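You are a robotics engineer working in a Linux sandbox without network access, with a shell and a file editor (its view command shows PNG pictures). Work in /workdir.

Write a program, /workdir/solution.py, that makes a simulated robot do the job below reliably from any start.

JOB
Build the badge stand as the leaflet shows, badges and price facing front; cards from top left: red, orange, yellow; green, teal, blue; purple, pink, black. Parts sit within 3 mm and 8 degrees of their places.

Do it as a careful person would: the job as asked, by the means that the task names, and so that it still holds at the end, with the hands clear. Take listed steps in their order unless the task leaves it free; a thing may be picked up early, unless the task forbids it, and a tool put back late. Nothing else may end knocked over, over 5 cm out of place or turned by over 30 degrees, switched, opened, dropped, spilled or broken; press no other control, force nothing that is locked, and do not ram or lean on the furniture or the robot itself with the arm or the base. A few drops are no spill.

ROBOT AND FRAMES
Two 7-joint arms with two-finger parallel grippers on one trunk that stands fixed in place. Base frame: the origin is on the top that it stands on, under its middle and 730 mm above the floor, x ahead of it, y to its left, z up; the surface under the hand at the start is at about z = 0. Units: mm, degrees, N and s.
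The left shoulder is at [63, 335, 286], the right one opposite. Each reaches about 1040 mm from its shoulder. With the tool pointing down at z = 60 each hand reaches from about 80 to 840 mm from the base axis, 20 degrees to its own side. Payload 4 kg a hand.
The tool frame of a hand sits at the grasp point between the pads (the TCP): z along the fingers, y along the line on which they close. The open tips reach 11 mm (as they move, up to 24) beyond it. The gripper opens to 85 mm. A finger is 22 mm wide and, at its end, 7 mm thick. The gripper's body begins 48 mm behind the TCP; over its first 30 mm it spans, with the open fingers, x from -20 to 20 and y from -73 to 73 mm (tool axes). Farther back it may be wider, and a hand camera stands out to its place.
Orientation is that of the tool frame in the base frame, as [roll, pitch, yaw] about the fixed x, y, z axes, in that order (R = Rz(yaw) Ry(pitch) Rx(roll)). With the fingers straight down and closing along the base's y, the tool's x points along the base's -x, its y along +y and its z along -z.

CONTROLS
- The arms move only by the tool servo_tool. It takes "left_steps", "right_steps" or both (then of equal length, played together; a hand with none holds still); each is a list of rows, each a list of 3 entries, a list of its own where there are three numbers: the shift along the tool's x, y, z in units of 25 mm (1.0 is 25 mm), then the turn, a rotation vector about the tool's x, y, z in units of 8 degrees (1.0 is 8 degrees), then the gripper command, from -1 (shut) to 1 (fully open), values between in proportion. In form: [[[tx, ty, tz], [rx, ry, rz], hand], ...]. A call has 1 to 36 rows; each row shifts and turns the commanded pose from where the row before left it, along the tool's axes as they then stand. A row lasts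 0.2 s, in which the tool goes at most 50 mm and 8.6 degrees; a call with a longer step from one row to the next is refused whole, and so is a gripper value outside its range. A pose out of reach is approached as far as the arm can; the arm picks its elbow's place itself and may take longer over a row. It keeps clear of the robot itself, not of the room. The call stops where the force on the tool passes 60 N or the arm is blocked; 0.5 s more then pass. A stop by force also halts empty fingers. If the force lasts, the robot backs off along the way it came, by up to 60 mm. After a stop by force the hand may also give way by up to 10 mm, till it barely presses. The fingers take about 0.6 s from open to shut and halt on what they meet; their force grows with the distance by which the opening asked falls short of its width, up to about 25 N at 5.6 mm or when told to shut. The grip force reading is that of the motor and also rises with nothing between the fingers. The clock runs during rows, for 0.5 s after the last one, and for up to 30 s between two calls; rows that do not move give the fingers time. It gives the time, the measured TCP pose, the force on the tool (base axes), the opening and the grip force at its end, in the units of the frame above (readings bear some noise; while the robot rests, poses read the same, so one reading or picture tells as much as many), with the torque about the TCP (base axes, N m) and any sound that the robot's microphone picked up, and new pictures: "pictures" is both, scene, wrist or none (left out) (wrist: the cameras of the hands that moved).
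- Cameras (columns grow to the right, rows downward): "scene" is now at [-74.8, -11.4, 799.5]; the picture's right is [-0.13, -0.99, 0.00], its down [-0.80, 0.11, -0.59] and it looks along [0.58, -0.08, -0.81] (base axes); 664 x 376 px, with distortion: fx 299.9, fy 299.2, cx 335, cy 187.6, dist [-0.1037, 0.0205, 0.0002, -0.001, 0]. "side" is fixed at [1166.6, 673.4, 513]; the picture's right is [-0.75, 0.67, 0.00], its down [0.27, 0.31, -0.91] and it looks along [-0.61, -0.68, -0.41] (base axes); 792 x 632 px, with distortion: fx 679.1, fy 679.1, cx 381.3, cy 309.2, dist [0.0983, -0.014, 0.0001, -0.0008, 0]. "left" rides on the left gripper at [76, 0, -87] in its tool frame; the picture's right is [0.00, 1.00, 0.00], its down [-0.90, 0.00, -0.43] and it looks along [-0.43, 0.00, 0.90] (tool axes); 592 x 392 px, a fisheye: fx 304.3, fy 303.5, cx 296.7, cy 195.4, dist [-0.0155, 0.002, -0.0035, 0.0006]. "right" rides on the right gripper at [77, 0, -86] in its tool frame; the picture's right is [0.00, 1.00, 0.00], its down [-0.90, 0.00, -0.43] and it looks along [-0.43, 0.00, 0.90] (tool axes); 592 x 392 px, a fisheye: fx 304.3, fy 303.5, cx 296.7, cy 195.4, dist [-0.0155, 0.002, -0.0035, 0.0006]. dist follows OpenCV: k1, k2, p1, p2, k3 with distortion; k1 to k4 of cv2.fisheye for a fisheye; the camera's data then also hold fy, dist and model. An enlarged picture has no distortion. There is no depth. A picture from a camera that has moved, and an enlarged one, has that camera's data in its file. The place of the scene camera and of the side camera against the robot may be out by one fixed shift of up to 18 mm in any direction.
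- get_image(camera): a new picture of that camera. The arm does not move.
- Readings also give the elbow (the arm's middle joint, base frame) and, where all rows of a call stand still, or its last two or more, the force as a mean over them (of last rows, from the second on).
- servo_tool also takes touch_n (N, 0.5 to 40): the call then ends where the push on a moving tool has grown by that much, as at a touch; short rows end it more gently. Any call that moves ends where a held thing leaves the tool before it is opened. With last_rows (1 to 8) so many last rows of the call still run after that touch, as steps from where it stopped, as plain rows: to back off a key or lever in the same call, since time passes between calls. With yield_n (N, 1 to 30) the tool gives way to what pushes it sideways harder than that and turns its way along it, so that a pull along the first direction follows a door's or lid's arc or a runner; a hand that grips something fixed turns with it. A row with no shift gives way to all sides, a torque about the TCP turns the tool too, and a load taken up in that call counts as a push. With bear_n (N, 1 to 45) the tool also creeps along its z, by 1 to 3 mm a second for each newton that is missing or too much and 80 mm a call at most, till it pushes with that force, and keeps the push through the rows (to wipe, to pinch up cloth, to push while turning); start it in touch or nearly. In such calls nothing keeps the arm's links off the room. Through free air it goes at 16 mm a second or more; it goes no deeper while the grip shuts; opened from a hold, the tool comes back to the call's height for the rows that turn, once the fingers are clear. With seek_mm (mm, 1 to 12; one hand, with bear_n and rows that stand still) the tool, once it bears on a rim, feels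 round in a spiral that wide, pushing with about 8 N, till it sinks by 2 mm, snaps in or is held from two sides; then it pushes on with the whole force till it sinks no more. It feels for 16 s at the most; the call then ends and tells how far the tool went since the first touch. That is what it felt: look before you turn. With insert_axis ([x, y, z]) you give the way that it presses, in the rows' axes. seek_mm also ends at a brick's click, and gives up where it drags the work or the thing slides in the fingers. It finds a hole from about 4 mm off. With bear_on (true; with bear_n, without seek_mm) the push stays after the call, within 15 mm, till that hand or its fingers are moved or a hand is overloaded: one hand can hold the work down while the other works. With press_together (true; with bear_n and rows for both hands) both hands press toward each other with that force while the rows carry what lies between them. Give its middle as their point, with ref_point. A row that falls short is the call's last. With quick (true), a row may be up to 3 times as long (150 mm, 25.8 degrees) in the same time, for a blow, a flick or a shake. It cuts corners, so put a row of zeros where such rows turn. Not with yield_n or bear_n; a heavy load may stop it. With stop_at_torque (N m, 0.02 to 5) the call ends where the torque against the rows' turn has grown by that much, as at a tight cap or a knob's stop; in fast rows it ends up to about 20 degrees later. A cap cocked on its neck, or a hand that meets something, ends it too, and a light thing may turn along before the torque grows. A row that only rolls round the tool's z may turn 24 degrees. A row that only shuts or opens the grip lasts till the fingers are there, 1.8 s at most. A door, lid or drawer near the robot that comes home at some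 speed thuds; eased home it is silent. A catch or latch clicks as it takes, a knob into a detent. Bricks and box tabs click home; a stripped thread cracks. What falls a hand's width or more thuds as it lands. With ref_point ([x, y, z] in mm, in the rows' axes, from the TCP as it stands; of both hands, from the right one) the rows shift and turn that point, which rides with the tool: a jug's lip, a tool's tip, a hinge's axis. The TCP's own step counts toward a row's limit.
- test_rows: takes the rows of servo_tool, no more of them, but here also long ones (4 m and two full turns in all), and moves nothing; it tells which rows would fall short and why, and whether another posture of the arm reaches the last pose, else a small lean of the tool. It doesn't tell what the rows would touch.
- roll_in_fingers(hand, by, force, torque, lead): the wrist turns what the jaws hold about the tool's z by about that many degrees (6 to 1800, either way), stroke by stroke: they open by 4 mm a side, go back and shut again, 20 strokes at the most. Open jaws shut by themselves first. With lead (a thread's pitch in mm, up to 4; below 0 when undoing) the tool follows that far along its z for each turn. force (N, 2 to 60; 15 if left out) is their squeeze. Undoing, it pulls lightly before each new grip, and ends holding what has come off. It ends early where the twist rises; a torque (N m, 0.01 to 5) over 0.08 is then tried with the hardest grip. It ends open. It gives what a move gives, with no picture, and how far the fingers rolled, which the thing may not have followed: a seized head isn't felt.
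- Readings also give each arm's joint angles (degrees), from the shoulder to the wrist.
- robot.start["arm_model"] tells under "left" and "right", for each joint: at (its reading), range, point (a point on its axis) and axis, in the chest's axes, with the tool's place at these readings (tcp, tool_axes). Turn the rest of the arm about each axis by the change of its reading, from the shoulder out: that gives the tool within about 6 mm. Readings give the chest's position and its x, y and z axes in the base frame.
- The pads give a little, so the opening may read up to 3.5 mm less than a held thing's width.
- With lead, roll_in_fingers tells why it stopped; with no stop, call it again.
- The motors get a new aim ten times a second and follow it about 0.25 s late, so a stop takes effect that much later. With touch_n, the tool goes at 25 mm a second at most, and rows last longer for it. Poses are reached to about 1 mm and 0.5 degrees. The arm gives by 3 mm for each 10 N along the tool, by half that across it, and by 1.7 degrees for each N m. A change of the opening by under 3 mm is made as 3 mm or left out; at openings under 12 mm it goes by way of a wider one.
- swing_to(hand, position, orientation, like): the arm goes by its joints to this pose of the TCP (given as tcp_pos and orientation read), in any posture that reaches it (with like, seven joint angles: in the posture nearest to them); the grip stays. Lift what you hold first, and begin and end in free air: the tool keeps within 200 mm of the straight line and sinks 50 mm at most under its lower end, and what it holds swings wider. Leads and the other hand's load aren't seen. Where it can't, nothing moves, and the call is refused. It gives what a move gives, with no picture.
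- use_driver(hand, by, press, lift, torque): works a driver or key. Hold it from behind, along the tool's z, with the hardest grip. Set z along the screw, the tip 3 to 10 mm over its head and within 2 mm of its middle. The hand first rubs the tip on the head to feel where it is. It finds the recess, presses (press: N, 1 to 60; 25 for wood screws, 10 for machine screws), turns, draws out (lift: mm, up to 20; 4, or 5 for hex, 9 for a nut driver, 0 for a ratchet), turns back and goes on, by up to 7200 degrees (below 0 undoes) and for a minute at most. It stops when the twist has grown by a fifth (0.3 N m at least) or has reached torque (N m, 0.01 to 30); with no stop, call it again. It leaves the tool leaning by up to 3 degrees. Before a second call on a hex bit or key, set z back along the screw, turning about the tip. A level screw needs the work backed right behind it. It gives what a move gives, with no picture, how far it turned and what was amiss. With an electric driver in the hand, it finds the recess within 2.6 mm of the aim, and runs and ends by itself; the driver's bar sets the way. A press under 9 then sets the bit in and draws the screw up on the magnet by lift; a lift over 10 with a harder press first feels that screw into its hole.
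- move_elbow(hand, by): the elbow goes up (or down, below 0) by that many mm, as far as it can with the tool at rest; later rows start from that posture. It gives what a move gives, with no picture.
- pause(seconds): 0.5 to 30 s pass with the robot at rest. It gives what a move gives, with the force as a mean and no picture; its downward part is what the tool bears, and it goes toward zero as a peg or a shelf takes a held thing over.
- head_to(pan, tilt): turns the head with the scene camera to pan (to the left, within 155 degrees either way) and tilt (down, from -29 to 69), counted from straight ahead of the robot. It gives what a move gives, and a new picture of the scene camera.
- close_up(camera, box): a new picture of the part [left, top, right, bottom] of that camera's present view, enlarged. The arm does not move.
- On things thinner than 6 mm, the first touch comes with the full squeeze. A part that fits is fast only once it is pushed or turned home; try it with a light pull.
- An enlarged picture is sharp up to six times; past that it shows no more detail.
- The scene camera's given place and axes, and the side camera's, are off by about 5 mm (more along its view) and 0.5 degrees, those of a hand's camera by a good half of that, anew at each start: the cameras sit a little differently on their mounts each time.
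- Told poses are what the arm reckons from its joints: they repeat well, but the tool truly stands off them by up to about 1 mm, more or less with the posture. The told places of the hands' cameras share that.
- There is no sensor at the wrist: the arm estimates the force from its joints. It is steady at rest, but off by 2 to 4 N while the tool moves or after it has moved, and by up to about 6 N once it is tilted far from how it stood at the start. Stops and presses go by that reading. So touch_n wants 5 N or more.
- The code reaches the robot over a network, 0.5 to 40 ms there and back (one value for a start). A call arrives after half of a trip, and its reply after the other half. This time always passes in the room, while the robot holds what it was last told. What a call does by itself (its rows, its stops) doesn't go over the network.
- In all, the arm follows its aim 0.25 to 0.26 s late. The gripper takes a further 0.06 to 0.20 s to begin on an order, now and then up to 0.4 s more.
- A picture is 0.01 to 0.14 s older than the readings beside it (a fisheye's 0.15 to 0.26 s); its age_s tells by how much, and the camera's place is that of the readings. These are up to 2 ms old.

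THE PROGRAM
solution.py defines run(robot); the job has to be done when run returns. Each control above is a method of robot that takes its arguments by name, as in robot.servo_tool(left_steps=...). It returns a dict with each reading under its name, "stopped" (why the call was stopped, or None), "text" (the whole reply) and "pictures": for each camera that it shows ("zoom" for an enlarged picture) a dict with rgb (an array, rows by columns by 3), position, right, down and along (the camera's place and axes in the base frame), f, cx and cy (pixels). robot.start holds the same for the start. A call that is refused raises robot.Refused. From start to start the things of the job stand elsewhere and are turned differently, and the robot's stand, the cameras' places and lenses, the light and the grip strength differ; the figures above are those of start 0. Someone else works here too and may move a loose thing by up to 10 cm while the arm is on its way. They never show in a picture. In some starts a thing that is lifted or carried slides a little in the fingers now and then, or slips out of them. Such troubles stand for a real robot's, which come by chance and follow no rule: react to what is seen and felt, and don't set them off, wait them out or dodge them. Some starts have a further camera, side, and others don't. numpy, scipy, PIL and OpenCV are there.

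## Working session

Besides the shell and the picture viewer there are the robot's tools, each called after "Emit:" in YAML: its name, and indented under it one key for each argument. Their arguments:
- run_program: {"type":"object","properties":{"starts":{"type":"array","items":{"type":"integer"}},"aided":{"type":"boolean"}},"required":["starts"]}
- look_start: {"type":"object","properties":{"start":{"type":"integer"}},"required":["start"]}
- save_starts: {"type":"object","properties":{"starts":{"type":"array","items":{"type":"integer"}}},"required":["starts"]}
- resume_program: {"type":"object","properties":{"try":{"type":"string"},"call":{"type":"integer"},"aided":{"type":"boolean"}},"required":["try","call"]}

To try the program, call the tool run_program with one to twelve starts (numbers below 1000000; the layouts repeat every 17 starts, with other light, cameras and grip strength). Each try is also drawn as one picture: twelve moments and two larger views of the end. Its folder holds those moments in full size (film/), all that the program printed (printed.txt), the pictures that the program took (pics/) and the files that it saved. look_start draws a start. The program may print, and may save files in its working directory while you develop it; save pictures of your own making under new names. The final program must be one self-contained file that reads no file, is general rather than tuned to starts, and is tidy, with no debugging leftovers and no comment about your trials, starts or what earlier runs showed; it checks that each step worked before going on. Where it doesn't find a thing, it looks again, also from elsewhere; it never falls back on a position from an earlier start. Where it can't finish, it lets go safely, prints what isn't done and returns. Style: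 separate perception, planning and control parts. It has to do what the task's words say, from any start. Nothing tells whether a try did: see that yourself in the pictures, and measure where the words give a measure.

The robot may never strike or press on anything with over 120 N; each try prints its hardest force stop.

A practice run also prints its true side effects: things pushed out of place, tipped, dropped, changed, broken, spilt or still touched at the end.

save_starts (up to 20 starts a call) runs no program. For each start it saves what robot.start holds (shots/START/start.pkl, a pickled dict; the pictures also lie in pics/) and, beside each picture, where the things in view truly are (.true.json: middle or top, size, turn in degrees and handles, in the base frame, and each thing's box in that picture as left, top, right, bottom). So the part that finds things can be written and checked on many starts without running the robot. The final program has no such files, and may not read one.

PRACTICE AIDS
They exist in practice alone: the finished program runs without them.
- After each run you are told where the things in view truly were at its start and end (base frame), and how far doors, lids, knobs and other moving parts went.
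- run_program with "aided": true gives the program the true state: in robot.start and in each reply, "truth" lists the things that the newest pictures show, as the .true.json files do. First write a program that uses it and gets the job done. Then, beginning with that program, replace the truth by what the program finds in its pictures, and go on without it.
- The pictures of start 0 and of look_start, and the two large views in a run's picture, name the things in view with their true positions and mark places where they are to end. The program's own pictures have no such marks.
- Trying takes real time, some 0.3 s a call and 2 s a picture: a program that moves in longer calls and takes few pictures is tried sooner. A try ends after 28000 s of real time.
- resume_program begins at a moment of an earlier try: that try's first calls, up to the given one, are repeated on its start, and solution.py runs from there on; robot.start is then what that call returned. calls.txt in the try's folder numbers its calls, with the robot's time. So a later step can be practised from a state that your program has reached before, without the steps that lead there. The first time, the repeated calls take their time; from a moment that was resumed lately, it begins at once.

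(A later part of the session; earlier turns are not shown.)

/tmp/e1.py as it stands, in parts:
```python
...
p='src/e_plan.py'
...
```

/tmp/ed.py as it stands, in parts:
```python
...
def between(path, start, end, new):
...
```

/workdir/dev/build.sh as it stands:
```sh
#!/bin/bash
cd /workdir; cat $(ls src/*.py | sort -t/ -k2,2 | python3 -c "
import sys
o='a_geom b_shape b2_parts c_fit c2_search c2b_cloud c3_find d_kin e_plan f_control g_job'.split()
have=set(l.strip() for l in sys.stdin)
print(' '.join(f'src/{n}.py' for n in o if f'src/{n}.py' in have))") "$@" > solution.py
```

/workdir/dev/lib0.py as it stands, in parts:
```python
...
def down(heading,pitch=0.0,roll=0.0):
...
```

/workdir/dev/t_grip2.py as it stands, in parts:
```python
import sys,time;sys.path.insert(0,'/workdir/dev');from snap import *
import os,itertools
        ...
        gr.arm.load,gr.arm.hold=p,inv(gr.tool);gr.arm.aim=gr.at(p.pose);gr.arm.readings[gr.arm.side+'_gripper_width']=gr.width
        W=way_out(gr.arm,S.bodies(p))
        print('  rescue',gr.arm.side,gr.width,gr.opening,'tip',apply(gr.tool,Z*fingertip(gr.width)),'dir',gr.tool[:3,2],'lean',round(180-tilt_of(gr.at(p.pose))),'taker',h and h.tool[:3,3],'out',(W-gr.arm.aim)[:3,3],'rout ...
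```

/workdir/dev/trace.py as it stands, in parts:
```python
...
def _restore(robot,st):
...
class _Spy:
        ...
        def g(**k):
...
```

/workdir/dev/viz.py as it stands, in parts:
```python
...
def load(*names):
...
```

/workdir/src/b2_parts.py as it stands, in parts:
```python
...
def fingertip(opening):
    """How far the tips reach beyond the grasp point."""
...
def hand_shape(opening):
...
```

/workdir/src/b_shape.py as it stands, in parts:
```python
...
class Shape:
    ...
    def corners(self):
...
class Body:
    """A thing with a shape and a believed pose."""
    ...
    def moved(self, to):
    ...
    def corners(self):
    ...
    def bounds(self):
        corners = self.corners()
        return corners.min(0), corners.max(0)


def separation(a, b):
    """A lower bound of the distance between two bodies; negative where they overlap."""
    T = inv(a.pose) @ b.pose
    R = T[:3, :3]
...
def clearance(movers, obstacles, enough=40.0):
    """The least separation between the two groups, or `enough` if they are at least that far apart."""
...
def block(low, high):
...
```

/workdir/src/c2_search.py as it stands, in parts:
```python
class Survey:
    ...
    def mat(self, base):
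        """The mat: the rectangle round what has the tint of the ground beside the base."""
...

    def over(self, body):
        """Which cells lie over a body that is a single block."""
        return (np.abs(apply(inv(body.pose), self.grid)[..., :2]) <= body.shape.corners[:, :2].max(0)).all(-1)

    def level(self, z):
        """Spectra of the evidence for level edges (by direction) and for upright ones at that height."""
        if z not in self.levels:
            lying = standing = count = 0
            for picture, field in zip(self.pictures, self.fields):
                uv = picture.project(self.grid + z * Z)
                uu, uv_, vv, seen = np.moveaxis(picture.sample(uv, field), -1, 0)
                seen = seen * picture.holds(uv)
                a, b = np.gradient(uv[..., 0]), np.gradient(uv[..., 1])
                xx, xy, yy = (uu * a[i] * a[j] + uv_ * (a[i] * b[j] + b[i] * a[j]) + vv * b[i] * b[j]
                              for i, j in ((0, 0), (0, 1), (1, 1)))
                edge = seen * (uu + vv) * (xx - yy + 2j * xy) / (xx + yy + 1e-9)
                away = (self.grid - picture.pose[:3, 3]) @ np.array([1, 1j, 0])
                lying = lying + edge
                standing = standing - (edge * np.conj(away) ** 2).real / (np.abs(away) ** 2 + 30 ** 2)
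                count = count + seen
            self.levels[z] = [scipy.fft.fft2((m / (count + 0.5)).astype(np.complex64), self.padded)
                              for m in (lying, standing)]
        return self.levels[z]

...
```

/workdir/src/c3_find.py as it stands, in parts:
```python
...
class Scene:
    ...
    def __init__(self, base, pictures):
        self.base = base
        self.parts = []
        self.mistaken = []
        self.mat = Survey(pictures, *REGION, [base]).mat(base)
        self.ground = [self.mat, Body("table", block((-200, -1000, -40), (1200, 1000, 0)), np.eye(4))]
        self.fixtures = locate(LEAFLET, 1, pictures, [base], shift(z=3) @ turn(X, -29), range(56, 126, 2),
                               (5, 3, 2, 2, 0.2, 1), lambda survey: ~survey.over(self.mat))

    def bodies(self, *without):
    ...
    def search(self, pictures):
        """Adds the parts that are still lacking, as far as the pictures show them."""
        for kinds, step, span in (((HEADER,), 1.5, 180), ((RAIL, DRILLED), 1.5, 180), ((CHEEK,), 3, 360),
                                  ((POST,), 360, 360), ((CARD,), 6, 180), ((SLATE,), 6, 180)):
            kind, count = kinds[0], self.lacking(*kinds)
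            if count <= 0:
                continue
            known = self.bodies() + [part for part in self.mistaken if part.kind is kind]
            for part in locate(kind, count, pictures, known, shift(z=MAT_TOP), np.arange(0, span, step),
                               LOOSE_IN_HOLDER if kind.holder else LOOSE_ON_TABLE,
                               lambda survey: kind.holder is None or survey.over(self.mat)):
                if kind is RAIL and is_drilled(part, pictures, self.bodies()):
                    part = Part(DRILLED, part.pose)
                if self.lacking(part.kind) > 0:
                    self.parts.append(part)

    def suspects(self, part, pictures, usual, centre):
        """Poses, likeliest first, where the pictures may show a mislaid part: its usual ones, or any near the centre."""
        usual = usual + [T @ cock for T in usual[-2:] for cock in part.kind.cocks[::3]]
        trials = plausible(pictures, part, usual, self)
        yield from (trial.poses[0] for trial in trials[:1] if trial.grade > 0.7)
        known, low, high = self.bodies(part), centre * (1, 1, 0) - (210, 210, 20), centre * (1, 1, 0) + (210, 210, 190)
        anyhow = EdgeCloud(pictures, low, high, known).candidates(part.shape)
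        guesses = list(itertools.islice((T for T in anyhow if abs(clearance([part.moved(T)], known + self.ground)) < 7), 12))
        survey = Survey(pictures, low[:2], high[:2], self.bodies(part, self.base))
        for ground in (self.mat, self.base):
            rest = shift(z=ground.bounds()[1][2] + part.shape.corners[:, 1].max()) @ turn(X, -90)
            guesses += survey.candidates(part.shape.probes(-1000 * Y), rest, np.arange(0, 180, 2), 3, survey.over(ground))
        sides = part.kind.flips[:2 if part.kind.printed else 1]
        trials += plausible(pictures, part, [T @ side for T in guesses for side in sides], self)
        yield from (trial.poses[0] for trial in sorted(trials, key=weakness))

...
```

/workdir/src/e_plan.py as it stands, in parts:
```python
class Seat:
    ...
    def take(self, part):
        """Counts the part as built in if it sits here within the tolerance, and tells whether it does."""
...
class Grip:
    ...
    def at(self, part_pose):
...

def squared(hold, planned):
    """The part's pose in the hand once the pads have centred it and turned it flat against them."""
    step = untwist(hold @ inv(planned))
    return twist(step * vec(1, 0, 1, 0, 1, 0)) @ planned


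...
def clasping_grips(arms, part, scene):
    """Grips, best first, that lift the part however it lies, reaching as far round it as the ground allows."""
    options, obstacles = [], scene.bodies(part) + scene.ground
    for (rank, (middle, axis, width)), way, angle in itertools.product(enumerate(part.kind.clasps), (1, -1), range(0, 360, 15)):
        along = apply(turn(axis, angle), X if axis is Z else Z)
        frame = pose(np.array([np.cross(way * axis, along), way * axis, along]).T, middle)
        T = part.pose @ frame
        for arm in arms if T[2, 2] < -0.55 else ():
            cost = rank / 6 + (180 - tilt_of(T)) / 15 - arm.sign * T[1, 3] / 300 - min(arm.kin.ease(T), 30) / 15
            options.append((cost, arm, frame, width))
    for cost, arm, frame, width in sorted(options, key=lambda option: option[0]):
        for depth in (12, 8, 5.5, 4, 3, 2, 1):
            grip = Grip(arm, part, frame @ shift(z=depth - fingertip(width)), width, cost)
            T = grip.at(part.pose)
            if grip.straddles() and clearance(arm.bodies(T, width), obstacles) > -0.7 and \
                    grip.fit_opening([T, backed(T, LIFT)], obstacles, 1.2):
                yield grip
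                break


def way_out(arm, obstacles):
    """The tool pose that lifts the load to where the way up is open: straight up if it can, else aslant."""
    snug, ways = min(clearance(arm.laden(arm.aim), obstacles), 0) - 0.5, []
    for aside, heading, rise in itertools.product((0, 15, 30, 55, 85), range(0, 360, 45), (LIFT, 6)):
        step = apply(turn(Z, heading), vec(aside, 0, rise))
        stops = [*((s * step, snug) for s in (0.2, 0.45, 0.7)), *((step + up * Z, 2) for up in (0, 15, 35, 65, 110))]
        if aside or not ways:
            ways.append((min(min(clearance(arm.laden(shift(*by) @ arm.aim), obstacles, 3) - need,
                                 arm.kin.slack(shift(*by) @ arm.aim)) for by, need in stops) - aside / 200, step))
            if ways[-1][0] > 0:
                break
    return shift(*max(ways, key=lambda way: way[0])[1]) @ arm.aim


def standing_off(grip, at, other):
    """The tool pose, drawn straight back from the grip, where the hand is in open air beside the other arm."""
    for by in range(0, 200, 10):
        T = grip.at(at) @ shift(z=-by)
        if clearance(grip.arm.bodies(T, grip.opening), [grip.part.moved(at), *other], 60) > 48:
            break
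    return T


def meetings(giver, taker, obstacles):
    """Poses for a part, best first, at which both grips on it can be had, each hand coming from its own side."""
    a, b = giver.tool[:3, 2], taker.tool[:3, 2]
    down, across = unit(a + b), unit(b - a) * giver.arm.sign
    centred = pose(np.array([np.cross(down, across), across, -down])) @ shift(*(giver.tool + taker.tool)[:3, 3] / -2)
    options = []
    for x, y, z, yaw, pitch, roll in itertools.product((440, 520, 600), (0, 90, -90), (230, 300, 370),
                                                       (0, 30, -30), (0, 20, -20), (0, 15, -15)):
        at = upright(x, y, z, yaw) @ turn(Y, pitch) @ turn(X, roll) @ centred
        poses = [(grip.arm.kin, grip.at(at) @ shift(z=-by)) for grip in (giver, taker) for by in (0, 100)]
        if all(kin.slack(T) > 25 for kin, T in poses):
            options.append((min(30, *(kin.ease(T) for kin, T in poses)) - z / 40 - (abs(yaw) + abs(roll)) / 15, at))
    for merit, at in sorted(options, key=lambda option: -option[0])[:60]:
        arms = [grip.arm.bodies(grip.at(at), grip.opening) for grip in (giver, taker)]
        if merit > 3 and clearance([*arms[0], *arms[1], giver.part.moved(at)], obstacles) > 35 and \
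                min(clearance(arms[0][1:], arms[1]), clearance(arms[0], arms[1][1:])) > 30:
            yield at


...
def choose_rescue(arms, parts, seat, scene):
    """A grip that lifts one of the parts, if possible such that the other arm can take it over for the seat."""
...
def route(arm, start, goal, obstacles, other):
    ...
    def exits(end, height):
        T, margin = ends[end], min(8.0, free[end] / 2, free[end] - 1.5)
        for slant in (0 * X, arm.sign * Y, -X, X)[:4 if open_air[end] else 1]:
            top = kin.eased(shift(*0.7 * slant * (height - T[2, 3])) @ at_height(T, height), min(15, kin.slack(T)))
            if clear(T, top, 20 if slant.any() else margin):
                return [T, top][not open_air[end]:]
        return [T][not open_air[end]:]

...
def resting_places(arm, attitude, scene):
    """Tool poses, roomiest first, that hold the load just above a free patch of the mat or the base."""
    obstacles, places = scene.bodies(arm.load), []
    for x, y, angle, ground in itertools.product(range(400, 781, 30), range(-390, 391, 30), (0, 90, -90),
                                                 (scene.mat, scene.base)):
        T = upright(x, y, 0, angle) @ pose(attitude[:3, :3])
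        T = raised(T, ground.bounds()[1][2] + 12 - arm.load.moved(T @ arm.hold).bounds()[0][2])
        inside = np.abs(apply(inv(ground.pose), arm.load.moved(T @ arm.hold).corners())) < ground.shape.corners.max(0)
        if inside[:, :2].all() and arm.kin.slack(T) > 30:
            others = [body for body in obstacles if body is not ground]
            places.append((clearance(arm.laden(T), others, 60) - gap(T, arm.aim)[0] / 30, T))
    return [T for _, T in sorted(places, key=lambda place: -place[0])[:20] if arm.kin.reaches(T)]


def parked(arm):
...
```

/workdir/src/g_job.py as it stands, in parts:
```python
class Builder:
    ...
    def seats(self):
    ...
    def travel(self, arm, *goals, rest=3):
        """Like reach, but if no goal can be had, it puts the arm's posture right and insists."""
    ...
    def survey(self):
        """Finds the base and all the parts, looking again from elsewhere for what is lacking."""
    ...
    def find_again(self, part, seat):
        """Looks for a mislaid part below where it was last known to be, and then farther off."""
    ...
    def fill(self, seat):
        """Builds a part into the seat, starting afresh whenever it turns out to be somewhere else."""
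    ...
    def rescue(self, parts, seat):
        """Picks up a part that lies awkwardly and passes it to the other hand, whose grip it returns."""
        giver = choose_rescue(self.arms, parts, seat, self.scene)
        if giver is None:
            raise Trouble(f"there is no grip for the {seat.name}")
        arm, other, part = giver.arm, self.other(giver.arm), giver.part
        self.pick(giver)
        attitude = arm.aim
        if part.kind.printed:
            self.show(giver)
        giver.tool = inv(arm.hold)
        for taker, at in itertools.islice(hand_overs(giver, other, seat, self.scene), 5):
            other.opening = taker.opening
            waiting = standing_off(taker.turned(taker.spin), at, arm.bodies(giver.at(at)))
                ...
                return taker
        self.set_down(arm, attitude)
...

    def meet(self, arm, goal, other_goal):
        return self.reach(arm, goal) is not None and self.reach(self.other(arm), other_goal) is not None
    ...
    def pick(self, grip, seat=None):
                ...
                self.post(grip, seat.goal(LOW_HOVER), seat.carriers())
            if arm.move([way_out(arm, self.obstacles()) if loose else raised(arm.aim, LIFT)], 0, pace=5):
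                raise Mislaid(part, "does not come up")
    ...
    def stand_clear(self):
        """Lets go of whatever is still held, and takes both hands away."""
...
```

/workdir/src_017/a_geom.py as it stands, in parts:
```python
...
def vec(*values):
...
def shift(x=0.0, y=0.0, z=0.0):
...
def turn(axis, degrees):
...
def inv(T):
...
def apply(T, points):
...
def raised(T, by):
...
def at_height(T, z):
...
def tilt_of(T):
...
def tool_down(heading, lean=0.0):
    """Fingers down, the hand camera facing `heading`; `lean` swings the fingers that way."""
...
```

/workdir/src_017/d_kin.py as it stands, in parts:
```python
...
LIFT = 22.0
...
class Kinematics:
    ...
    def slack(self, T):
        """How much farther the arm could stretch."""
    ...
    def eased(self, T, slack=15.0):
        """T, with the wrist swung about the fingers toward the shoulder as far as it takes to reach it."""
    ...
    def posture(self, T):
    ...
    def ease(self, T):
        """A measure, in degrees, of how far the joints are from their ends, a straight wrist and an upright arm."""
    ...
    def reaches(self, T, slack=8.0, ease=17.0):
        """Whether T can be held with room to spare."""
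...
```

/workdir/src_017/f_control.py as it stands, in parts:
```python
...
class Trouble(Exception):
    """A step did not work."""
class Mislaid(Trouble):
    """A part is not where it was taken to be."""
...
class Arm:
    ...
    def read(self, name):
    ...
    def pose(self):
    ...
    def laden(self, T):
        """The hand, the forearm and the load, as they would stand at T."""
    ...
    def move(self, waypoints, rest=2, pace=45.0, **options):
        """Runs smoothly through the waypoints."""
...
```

View /tmp/m.png

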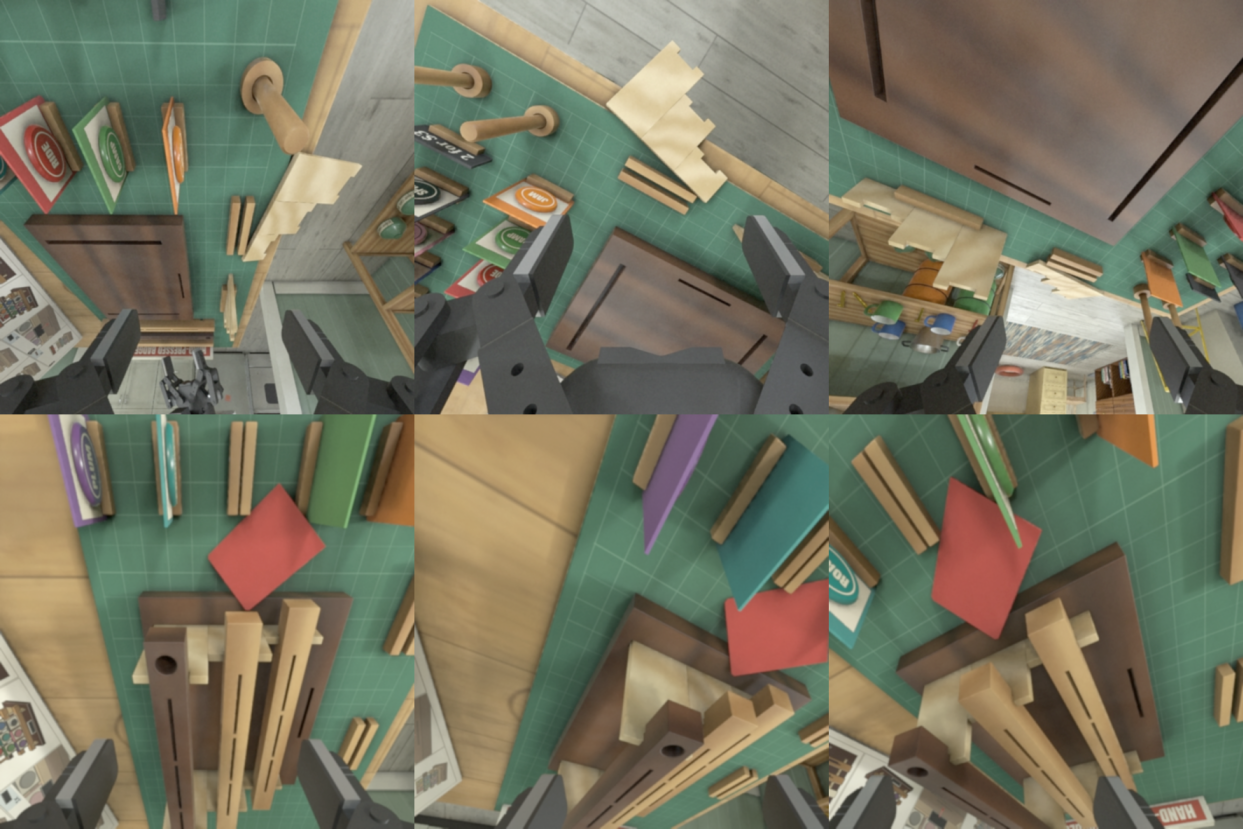

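```bash
cd /workdir && python3 - <<'E'
import sys;sys.path.insert(0,'/workdir/dev');from ed import *
P='src/e_plan.py'
between(P,'def way_out(','def standing_off(','''def way_out(arm, obstacles):
    """Waypoints that lift the load into the open: straight up if nothing is over it, or else aslant at first."""

    @functools.lru_cache(maxsize=None)
    def space(*by):
        T = shift(*by) @ arm.aim
        return min(clearance(arm.laden(T), obstacles, 12), arm.kin.slack(T))

    ways, column = [], np.outer((0, 15, 35, 65, 110), Z)
    for aside, heading, rise in itertools.product((0, 15, 30, 55, 85), range(0, 360, 45), (LIFT, 6)):
        step = apply(turn(Z, heading), vec(aside, 0, rise))
        spare = [space(*s * step) - min(space(0, 0, 0), 0) + 0.5 for s in (0.2, 0.45, 0.7)]
        ways.append((min(*spare, *(space(*step + up) - 2 for up in column)), step))
        if ways[-1][0] > 0:
            break
    step = max(ways, key=lambda way: way[0])[1]
    top = next((up for i, up in enumerate(column) if min(space(*step + by) for by in column[i:]) > 8), column[-1])
    return [shift(*by) @ arm.aim for by in (step, step + top)[:1 + top.any()]]


def choose_drag(arms, part, scene):
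    """How to drag a part that can't be gripped into the open: the arm, its pose on the part, and the shift; or None."""
    obstacles, drags, touches = scene.bodies(part), [], []
    snug = min(clearance([part], obstacles), 0) - 3
    for length, heading in itertools.product((35, 70, 120), range(0, 360, 15)):
        step = apply(turn(Z, heading), length * X)
        there = [part.moved(shift(*step + up * Z) @ part.pose) for up in (0, 25, 60)]
        if scene.mat.covers(part.middle + step, 25) and \\
                clearance([part.moved(shift(*s * step) @ part.pose) for s in np.arange(1, 0, -8 / length)], obstacles) > snug:
            drags.append((length / 8 - sum(clearance([body], obstacles, 45) for body in there), step))
    for arm, clasp, heading, lean, side in itertools.product(arms, part.kind.clasps[:8], range(0, 360, 45),
                                                             (0, 25, -25), (0, 25, -25)):
        T = shift(*apply(part.pose, clasp[0])) @ tool_down(heading, lean) @ turn(X, side) @ shift(z=-fingertip(0) - 50)
        for _ in range(5):
            T = T @ shift(z=separation(Body("hand", hand_shape(0), T), part))
        off_middle = np.linalg.norm(clasp[0] - part.kind.middle)
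        touches.append((math.hypot(lean, side) / 10 + off_middle / 15 - arm.sign * T[1, 3] / 300, arm, T))
    touches = [touch[1:] for touch in sorted(touches, key=lambda touch: touch[0]) if touch[1].kin.reaches(touch[2])
               and clearance(touch[1].bodies(touch[2], 0), obstacles, 3) >= 3]
    for (_, step), (arm, T) in itertools.product(sorted(drags, key=lambda drag: drag[0])[:20], touches[:40]):
        stops = [*(shift(*s * step) @ T for s in np.linspace(1, 0, 8)), raised(T, 30), shift(*step) @ raised(T, 30)]
        if all(arm.kin.reaches(stop) and clearance(arm.bodies(stop, 0), obstacles, 3) >= 3 for stop in stops):
            return arm, T, step
    return None


''')
sub(P,'''    options, obstacles = [], scene.bodies(part) + scene.ground
''','''    options = []
    obstacles = scene.bodies(part) + [ground for ground in scene.ground if separation(part, ground) > -5]
''')
sub(P,'''        inside = np.abs(apply(inv(ground.pose), arm.load.moved(T @ arm.hold).corners())) < ground.shape.corners.max(0)
        if inside[:, :2].all() and arm.kin.slack(T) > 30:''','''        if ground.covers(arm.load.moved(T @ arm.hold).corners()).all() and arm.kin.slack(T) > 30:''')
sub('src/b_shape.py','''        return corners.min(0), corners.max(0)
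''','''        return corners.min(0), corners.max(0)

    def covers(self, points, inset=0.0):
        """Which points lie over the body, if it is a single level block."""
        return (np.abs(apply(inv(self.pose), points)[..., :2]) <= self.shape.corners[:, :2].max(0) - inset).all(-1)
''')
between('src/c2_search.py','    def over(self','    def level(','')
sub('src/c3_find.py','~survey.over(self.mat)','~self.mat.covers(survey.grid)')
sub('src/c3_find.py','or survey.over(self.mat)','or self.mat.covers(survey.grid)')
sub('src/c3_find.py','survey.over(ground)','ground.covers(survey.grid)')
P='src/g_job.py'
sub(P,"if arm.move([way_out(arm, self.obstacles()) if loose else raised(arm.aim, LIFT)], 0, pace=5):","if arm.move(way_out(arm, self.obstacles()) if loose else [raised(arm.aim, LIFT)], 0, pace=5):")
sub(P,'''            raise Trouble(f"there is no grip for the {seat.name}")
''','''            raise Mislaid(self.drag(parts, seat), "had to be dragged")
''')
sub(P,'''    def meet(self''','''    def drag(self, parts, seat):
        """Drags one of the parts into the open with the shut fingers, and returns it."""
        for part in parts:
            arm, T, step = choose_drag(self.arms, part, self.scene) or (None, None, None)
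            if arm:
                arm.opening = 0
                self.travel(arm, raised(T, 30))
                arm.move([raised(T, -8)], 0, pace=4, touch_n=6)
                start = arm.aim
                arm.move([shift(*step) @ start], 0, pace=5, bear_n=6, touch_n=20)
                part.pose = shift(*(arm.pose - start)[:2, 3]) @ part.pose
                arm.move([raised(arm.pose, 30)], pace=10)
                return part
        raise Trouble(f"there is no grip for the {seat.name}")

    def meet(self''')
sub('dev/t_grip2.py',"W=way_out(gr.arm,S.bodies(p))","W=way_out(gr.arm,S.bodies(p))[-1]")
s=open('dev/t_grip2.py').read()
s+='''    else:
        t=time.time();r=choose_drag(B.arms,p,S);print('  drag',r and (r[0].side,r[1][:3,3],r[1][:3,2],r[2]),f'{time.time()-t:.0f}s',flush=True)
        if r:
            p.pose=shift(*r[2])@p.pose;gr=choose_rescue(B.arms,[p],seat,S);print('   then',gr and gr.width)
'''
open('dev/t_grip2.py','w').write(s)
E
(timeout 570 python3 dev/t_grip2.py 1 3 4 > /tmp/b1.txt 2>&1 &) ; timeout 570 python3 dev/t_grip2.py 6 10 11; cat /tmp/b1.txt
```

```text
6 ('017_start51', 685, 701) price slate [629.  30.  31.] direct None 0.0s 3.8s
  drag None 2s
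10 ('013_start16', 0, 5) red card [580. 173.  24.] direct None 0.0s 4.7s
  drag None 3s
11 ('016_start40', 0, 0) cheek [795. 130.   1.] direct None 0.0s 1.9s
  drag None 2s
1 ('017_start52', 555, 569) dowel [616. 186.  22.] direct None 0.3s 5.1s
  rescue left 12 27.0 tip [ 1.41  0.   23.59] dir [ 0.71  0.   -0.71] lean 38 taker [ -5.64   0.   100.78] out [ 0.  0. 22.] route False
3 ('017_start54', 726, 741) dowel [528. 176.  16.] direct None 0.2s 2.5s
  drag ('left', array([520.91, 173.53,  45.86]), array([ 0.,  0., -1.]), array([-35.,   0.,   0.])) 3s
```

```bash
cd /workdir && cat > /tmp/t5.py <<'E'
import sys;sys.path.insert(0,'/workdir/dev');from t_grip2 import *
import inspect
src=open('/workdir/src/e_plan.py').read();i=src.index('def choose_drag');j=src.index('def standing_off')
code=src[i:j].replace("    touches = [touch[1:]","    print('drags',len(drags),[d[1].round().tolist() for d in sorted(drags,key=lambda d:d[0])[:5]],'reach',sum(t[1].kin.reaches(t[2]) for t in touches),'best clr',sorted([(round(float(clearance(t[1].bodies(t[2],0),obstacles,9)),1)) for t in touches if t[1].kin.reaches(t[2])])[-5:])\n    touches = [touch[1:]")
exec(code,g)
for a in (6,10,11):
    c,(B,S,p,seat)=get(a);g['choose_drag'](B.arms,p,S)
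    if a==6:
        arm=B.arms[0]
        for h,l,s in ((180,0,0),(180,25,0),(180,-25,0),(0,25,0),(0,-25,0),(90,0,25),(90,0,-25),(90,0,45),(90,0,-45),(180,40,0),(180,-40,0)):
            T=shift(635,30,32)@tool_down(h,l)@turn(X,s)@shift(z=-28);print(h,l,s,T[:3,2],[arm.kin.reaches(T) for arm in B.arms],min((round(float(clearance(arm.bodies(T,0),[o])),1),o.name) for o in S.bodies(p)))
    if a==11:
        print([(w,T) for w,T in ()],[arm.kin.slack(shift(795,130,30)@tool_down(90)) for arm in B.arms])
c,(B,S,p,seat)=get(1);gr=choose_rescue(B.arms,[p],seat,S);arm=gr.arm;T=raised(gr.at(p.pose),22);print(arm.kin.ease(T),arm.kin.slack(T),[(round(arm.kin.slack(raised(T,h))),round(arm.kin.ease(raised(T,h)))) for h in (50,100,150,200)],arm.kin.posture(T),arm.kin.posture(parked(arm)))
E
python3 /tmp/t5.py; sed -n '/def eased/,/def rows/p' src/d_kin.py
```

```text
drags 56 [[68.0, 18.0, 0.0], [104.0, 60.0, 0.0], [70.0, 0.0, 0.0], [68.0, -18.0, 0.0], [61.0, -35.0, 0.0]] reach 439 best clr [3.1, 3.4, 3.5, 3.5, 3.8]
180 0 0 [ 0.  0. -1.] [np.True_, np.True_] (-2.1, 'black card')
180 25 0 [-0.42  0.   -0.91] [np.False_, np.False_] (1.9, 'base')
180 -25 0 [ 0.42 -0.   -0.91] [np.True_, np.True_] (-33.3, 'header')
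0 25 0 [ 0.42  0.   -0.91] [np.True_, np.True_] (-33.3, 'header')
0 -25 0 [-0.42  0.   -0.91] [np.False_, np.False_] (1.9, 'base')
90 0 25 [ 0.42 -0.   -0.91] [np.True_, np.False_] (-33.3, 'header')
90 0 -25 [-0.42  0.   -0.91] [np.False_, np.False_] (2.0, 'pink card')
90 0 45 [ 0.71 -0.   -0.71] [np.True_, np.True_] (-34.1, 'teal card')
90 0 -45 [-0.71  0.   -0.71] [np.False_, np.False_] (-10.5, 'header')
180 40 0 [-0.64  0.   -0.77] [np.False_, np.False_] (-1.1, 'base')
180 -40 0 [ 0.64 -0.   -0.77] [np.True_, np.True_] (-44.1, 'header')
drags 0 [] reach 492 best clr [9.0, 9.0, 9.0, 9.0, 9.0]
drags 0 [] reach 217 best clr [9.0, 9.0, 9.0, 9.0, 9.0]
[] [np.float64(-32.73573233912464), np.float64(-136.3326068737167)]
28.013193606123394 29.41037811880824 [(27, 19), (20, 7), (11, -7), (-2, -34)] [  3.73  74.79   0.    32.88 -23.48 102.99 -37.65] [ -8.76  15.91   0.    83.41   0.    80.68 -81.24]
    def eased(self, T, slack=15.0):
        """T, with the wrist swung about the fingers toward the shoulder as far as it takes to reach it."""
        for _ in range(45):
            if self.slack(T) >= slack:
                break
            T = pose(turn(np.cross(-T[:3, 2], self.shoulder - T[:3, 3]), 1)[:3, :3] @ T[:3, :3], T[:3, 3])
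        return T

    def posture(self, T):
        wrist, elbow = self.wrist(T), self.elbow(T)
        bearing = math.degrees(math.atan2(wrist[1] - self.shoulder[1], wrist[0] - self.shoulder[0]))
        links = apply(turn(Z, -bearing), [elbow - self.shoulder, wrist - elbow])
        upper, fore = np.degrees(np.arctan2(links[:, 0], links[:, 2]))
        R = turn(Y, -fore) @ turn(Z, -bearing) @ T
        hand = np.degrees(np.arctan2([R[1, 2], math.hypot(*R[:2, 2]), -R[2, 1]], [R[0, 2], R[2, 2], R[2, 0]]))
        return self.signs * vec(bearing, upper, 0, (fore - upper) % 360, *hand)

    def ease(self, T):
        """A measure, in degrees, of how far the joints are from their ends, a straight wrist and an upright arm."""
        _, lift, _, bend, roll, flex, spin = self.posture(T)
        return min(2 * min(lift, flex - 14, 117 - flex), 145 - bend, 135 - abs(roll), (175 - abs(spin)) / 2)

    def reaches(self, T, slack=8.0, ease=17.0):
        """Whether T can be held with room to spare."""
        return self.slack(T) >= slack and self.ease(T) >= ease

    def line(self, A, B):
        """The way from A to B as a function of 0 to 1, turning the wrist the way its joint allows."""
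        spin = self.spin_sign * (self.posture(B)[6] - self.posture(A)[6]) if gap(A, B)[1] > 30 else 0.0
        step = untwist(inv(A) @ B @ turn(Z, -spin))
        whirl = np.linalg.norm(step[3:] + spin * Z) + 0.2 * min(np.linalg.norm(step[3:]), abs(spin))
        return (lambda s: A @ twist(step * s) @ turn(Z, spin * s)), np.linalg.norm(step[:3]), whirl

    def rows(self, start, waypoints, pace):
```

```bash
cd /workdir && python3 - <<'E'
import sys;sys.path.insert(0,'/workdir/dev');from ed import *
P='src/e_plan.py'
sub(P,'''        for slant in (0 * X, arm.sign * Y, -X, X)[:4 if open_air[end] else 1]:
            top = kin.eased(shift(*0.7 * slant * (height - T[2, 3])) @ at_height(T, height), min(15, kin.slack(T)))
''','''        slants = (0 * X, arm.sign * Y, -X, X)[:4 if open_air[end] else 1]
        for attitude, slant in itertools.product((T, plumb(T))[:1 + int(tilt_of(T) < 165)], slants):
            top = shift(*0.7 * slant * (height - T[2, 3])) @ at_height(attitude, height)
            top = kin.eased(top, min(15, kin.slack(T)))
''')
sub(P,'''def squared(''','''def plumb(T):
    """The tool pose, swung about the grasp point until it points straight down."""
    return pose(turn(np.cross(T[:3, 2], -Z), 180 - tilt_of(T))[:3, :3] @ T[:3, :3], T[:3, 3])


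def squared(''')
between(P,'    options = []\n    obstacles = scene.bodies(part) + [ground','    for cost, arm, frame, width in sorted','''    options = []
    obstacles = scene.bodies(part) + [ground for ground in scene.ground if separation(part, ground) > -5]
    for (rank, (middle, axis, width)), way in itertools.product(enumerate(part.kind.clasps), (1, -1)):
        for angle in np.arange(0, 360, 7.5):
            along = apply(turn(axis, angle), X if axis is Z else Z)
            frame = pose(np.array([np.cross(way * axis, along), way * axis, along]).T, middle)
            T = part.pose @ frame
            for arm in [arm for arm in arms if T[2, 2] < -0.55 and arm.kin.reaches(T @ shift(z=-15), 0, 0)]:
                cost = rank / 6 + (180 - tilt_of(T)) / 15 - arm.sign * T[1, 3] / 300 - min(arm.kin.ease(T), 30) / 15
                options.append((cost + angle % 15 / 5, arm, frame, width))
''')
between(P,'def choose_drag(','def standing_off(','''def drags(part, scene):
    """Shifts, best first, that take a part to a more open place on the mat, past as little as can be."""
    obstacles, options = scene.bodies(part), []
    for length, heading in itertools.product((40, 75, 120), range(0, 360, 15)):
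        step = apply(turn(Z, heading), length * X)
        if scene.mat.covers(part.middle + step, 25):
            way = [part.moved(shift(*s * step) @ part.pose) for s in np.arange(1, 0, -8 / length)]
            headroom = sum(clearance([part.moved(raised(way[0].pose, up))], obstacles, 45) for up in (0, 25, 60))
            options.append((length / 8 - headroom - 5 * clearance(way, obstacles, 0), step))
    return [step for _, step in sorted(options, key=lambda option: option[0])]


def fingerings(arms, part):
    """Ways, best first, to set the shut fingers on a part: the arm and its tool pose."""
    options, finger = [], Body("hand", hand_shape(0), None)
    for clasp, heading, lean, side in itertools.product(part.kind.clasps[:8], range(0, 360, 45), (0, 10, -10, 25, -25),
                                                        (0, 10, -10, 25, -25)):
        T = shift(*apply(part.pose, clasp[0])) @ tool_down(heading, lean) @ turn(X, side) @ shift(z=-fingertip(0) - 50)
        for _ in range(5):
            T = T @ shift(z=separation(finger.moved(T), part))
        cost = math.hypot(lean, side) / 10 + np.linalg.norm(clasp[0] - part.kind.middle) / 15
        options += [(cost - arm.sign * T[1, 3] / 300, arm, T) for arm in arms if arm.kin.reaches(T, 6, 10)]
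    return [option[1:] for option in sorted(options, key=lambda option: option[0])]


def choose_drag(arms, parts, scene):
    """How to drag a part that can't be gripped: the part, the arm, its pose on the part and the shift; or None."""
    for part in parts:
        obstacles = scene.bodies(part)

        def free(arm, *poses):
            return all(clearance(arm.bodies(T, 0), obstacles, 2) >= 2 and arm.kin.reaches(T, 4, 6) for T in poses)

        touches = itertools.islice(((arm, T) for arm, T in fingerings(arms, part) if free(arm, T, raised(T, 30))), 60)
        for step, (arm, T) in itertools.product(drags(part, scene)[:30], touches):
            if free(arm, shift(*step) @ raised(T, 30), *(shift(*s * step) @ T for s in np.linspace(1, 0.1, 8))):
                return part, arm, T, step
    return None


''')
P='src/g_job.py'
between(P,'    def drag(','    def meet(','''    def drag(self, parts, seat):
        """Drags one of the parts into the open with the shut fingers, and returns it."""
        plan = choose_drag(self.arms, parts, self.scene)
        if plan is None:
            raise Trouble(f"there is no grip for the {seat.name}")
        part, arm, T, step = plan
        arm.opening = 0
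        self.travel(arm, raised(T, 30))
        arm.move([raised(T, -8)], 0, pace=4, touch_n=6)
        start = arm.aim
        arm.move([shift(*step) @ start], 0, pace=5, bear_n=6, touch_n=20)
        part.pose = shift(*(arm.pose - start)[:2, 3]) @ part.pose
        arm.move([raised(arm.pose, 30)], pace=10)
        return part

''')
sub('dev/t_grip2.py',"r=choose_drag(B.arms,p,S);","r=choose_drag(B.arms,[p],S);r=r and r[1:];")
E
(timeout 570 python3 dev/t_grip2.py 1 3 4 5 7 > /tmp/b1.txt 2>&1 &) ; timeout 570 python3 dev/t_grip2.py 6 10 11; sleep 15; cat /tmp/b1.txt
```

```text
6 ('017_start51', 685, 701) price slate [629.  30.  31.] direct None 0.0s 6.4s
  drag ('left', array([641.49,  43.11,  57.88]), array([-0.16, -0.42, -0.89]), array([75.,  0.,  0.])) 6s
   then 32
10 ('013_start16', 0, 5) red card [580. 173.  24.] direct None 0.0s 5.7s
  drag ('left', array([579.56, 173.33,  55.94]), array([ 0.,  0., -1.]), array([-40.,   0.,   0.])) 3s
   then None
11 ('016_start40', 0, 0) cheek [795. 130.   1.] direct None 0.0s 0.1s
  drag None 3s
1 ('017_start52', 555, 569) dowel [616. 186.  22.] direct None 0.4s 2.5s
  rescue left 12 27.0 tip [ 0.99  0.   44.87] dir [ 0.99  0.   -0.13] lean 1 taker [ 0.   0.  98.5] out [ 0.  0. 22.] route True
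3 ('017_start54', 726, 741) dowel [528. 176.  16.] direct None 0.3s 2.9s
  drag ('left', array([520.91, 179.02,  46.78]), array([-0.  , -0.17, -0.98]), array([-38.64, -10.35,   0.  ])) 2s
   then 12
4 ('017_start50', 587, 604) dowel [633. 132.  47.] direct None 5.0s 4.3s
  rescue left 12 27.0 tip [6.93 0.   6.  ] dir [ 0.87  0.   -0.5 ] lean 10 taker [ 0.   0.  98.5] out [15.  0. 37.] route True
5 ('017_start50', 842, 858) price slate [676.  90.  11.] direct None 0.3s 5.1s
  rescue left 70 85.0 tip [ 0. -2. 16.] dir [ 0. -1.  0.] lean 0 taker None out [ 0.  0. 37.] route True
7 ('017_start48', 600, 614) price slate [603. 186.  33.] direct None 0.9s 1.2s
  rescue left 3 18.0 tip [-3.11  0.    4.41] dir [-0.26  0.   -0.97] lean 2 taker None out [ 0.  0. 22.] route True
```

```bash
cd /workdir && sed -n '683,688p' runs/017_start51/calls.txt | cut -c1-150; grep "lost685" runs/017_start51/trace.txt; cat > dev/resume.py <<'E'


def _resume(robot):
    import glob
    t=robot.start['t']
    sts=[_pickle.load(open(f,'rb')) for f in glob.glob('/workdir/runs/%s_*/lost*.pkl'%RESUME_RUN)]
    st=min(sts,key=lambda s:abs(s['readings']['t']-t)+np.abs(np.array(s['readings']['left_tcp_pos'])-robot.start['left_tcp_pos']).sum())
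    b=_restore(robot,st);part,seat=b.scene.parts[st['lost'][0]],b.seats[st['lost'][1]]
    try:
        b.find_again(part,seat);seat.take(part);b.fill(seat)
    except Trouble as e: print(e)
    b.stand_clear();print('seated' if seat.part else 'NOT seated')
_run=_resume
RESUME_RUN='017'
E
dev/build.sh dev/trace.py dev/resume.py && python3 -c "import solution"
```

```text
683 1448.7 s servo_tool
684 1451.4 s servo_tool
685 1453.1 s servo_tool
686 1458.2 s servo_tool
687 1458.2 s close_up
688 1461.6 s servo_tool
[685 t=1453]  LOOKING for price slate [648.34  67.52  80.61] lost685
```

Emit:
resume_program:
  try: "017_start51"
  call: 685
  aided: true

```text
start 51: the program ran to its end; ended at 2714 s after 401 calls; force stops 0; side effects: none; picture: runs/018_start51/film.png
truly, at the start (base frame, mm): stepped cheek middle [725.0, -45.0, 57.0], turned 90.0 degrees; stepped cheek middle [725.0, 125.0, 57.0], turned 90.0 degrees; plain rail middle [575.0, -157.0, 20.0], turned 180.0 degrees; plain rail middle [575.0, -267.0, 20.0], turned 180.0 degrees; drilled rail middle [575.0, -212.0, 20.0], turned 180.0 degrees; dowel post middle [725.0, 255.0, 61.0], turned 90.0 degrees; dowel post middle [725.0, 325.0, 61.0], turned 90.0 degrees; header sign middle [575.0, -322.0, 30.0], turned 180.0 degrees; price slate middle [660.0, 320.0, 25.0], turned 90.0 degrees; red badge card middle [563.0, 220.0, 44.0], turned 90.0 degrees; orange badge card middle [663.0, 220.0, 44.0], turned 90.0 degrees; yellow badge card middle [463.0, 320.0, 44.0], turned 90.0 degrees; green badge card middle [613.0, 220.0, 44.0], turned 90.0 degrees; teal badge card middle [513.0, 220.0, 44.0], turned 90.0 degrees; blue badge card middle [513.0, 320.0, 44.0], turned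 90.0 degrees; purple badge card middle [463.0, 220.0, 44.0], turned 90.0 degrees
truly, at the end (base frame, mm): stepped cheek middle [559.0, -83.0, 66.0], turned 180.0 degrees; stepped cheek middle [559.0, 113.0, 66.0], turned 180.0 degrees; plain rail middle [559.0, 15.0, 83.0], turned 90.0 degrees; plain rail middle [605.0, 15.0, 53.0], turned 90.0 degrees; drilled rail middle [513.0, 15.0, 113.0], turned 90.0 degrees; dowel post middle [513.0, 129.0, 160.0], turned 90.0 degrees; dowel post middle [513.0, -99.0, 160.0], turned 90.0 degrees; header sign middle [513.0, 15.0, 217.0], turned 90.0 degrees; price slate middle [645.0, 14.0, 36.0], turned 90.0 degrees; red badge card middle [519.0, -48.0, 148.0], turned 90.0 degrees; orange badge card middle [519.0, 14.0, 148.0], turned 90.0 degrees; yellow badge card middle [519.0, 76.0, 148.0], turned 90.0 degrees; green badge card middle [565.0, -47.0, 118.0], turned 90.0 degrees; teal badge card middle [565.0, 16.0, 118.0], turned 90.0 degrees; blue badge card middle [558.0, 77.0, 118.0], turned 90.0 degrees; purple badge card middle [611.0, -48.0, 88.0], turned 90.0 degrees
the price slate had to be dragged; looking for it
the price slate could not be passed on; looking for it
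the price slate is not where it was; looking for it
the price slate is not rightly between the fingers; looking for it
the price slate slipped out of the fingers; looking for it
seated
```

Emit:
resume_program:
  try: "017_start54"
  call: 726
  aided: true

```text
start 54: the program ran to its end; ended at 2687 s after 340 calls; force stops 0; side effects: none; picture: runs/019_start54/film.png
truly, at the start (base frame, mm): stepped cheek middle [725.0, -45.0, 57.0], turned 90.0 degrees; stepped cheek middle [725.0, 125.0, 57.0], turned 90.0 degrees; plain rail middle [575.0, -157.0, 20.0], turned 180.0 degrees; plain rail middle [575.0, -267.0, 20.0], turned 180.0 degrees; drilled rail middle [575.0, -212.0, 20.0], turned 180.0 degrees; dowel post middle [725.0, 255.0, 61.0], turned 90.0 degrees; dowel post middle [725.0, 325.0, 61.0], turned 90.0 degrees; header sign middle [575.0, -322.0, 30.0], turned 180.0 degrees; price slate middle [660.0, 320.0, 25.0], turned 90.0 degrees; red badge card middle [563.0, 220.0, 44.0], turned 90.0 degrees; orange badge card middle [663.0, 220.0, 44.0], turned 90.0 degrees; yellow badge card middle [463.0, 320.0, 44.0], turned 90.0 degrees; green badge card middle [613.0, 220.0, 44.0], turned 90.0 degrees; teal badge card middle [513.0, 220.0, 44.0], turned 90.0 degrees; blue badge card middle [513.0, 320.0, 44.0], turned 90.0 degrees; purple badge card middle [463.0, 220.0, 44.0], turned 90.0 degrees
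truly, at the end (base frame, mm): stepped cheek middle [561.0, 113.0, 66.0], turned 180.0 degrees; stepped cheek middle [560.0, -83.0, 66.0], turned 180.0 degrees; plain rail middle [606.0, 15.0, 53.0], turned -90.0 degrees; plain rail middle [560.0, 14.0, 83.0], turned -90.0 degrees; drilled rail middle [514.0, 15.0, 113.0], turned -90.0 degrees; dowel post middle [514.0, -99.0, 160.0], turned 89.0 degrees; dowel post middle [526.0, 175.0, 15.0], turned -71.0 degrees; header sign middle [575.0, -322.0, 30.0], turned 180.0 degrees; price slate middle [660.0, 320.0, 25.0], turned 90.0 degrees; red badge card middle [519.0, -47.0, 148.0], turned 90.0 degrees; orange badge card middle [520.0, 15.0, 148.0], turned 90.0 degrees; yellow badge card middle [520.0, 77.0, 148.0], turned 90.0 degrees; green badge card middle [565.0, -47.0, 118.0], turned 90.0 degrees; teal badge card middle [565.0, 14.0, 118.0], turned 90.0 degrees; blue badge card middle [566.0, 76.0, 118.0], turned 90.0 degrees; purple badge card middle [611.0, -47.0, 88.0], turned 90.0 degrees
the dowel had to be dragged; looking for it
the dowel had to be dragged; looking for it
the dowel had to be dragged; looking for it
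the dowel had to be dragged; looking for it
the dowel had to be dragged; looking for it
the dowel had to be dragged; looking for it
the dowel had to be dragged; looking for it
the dowel had to be dragged; looking for it
NOT seated
```

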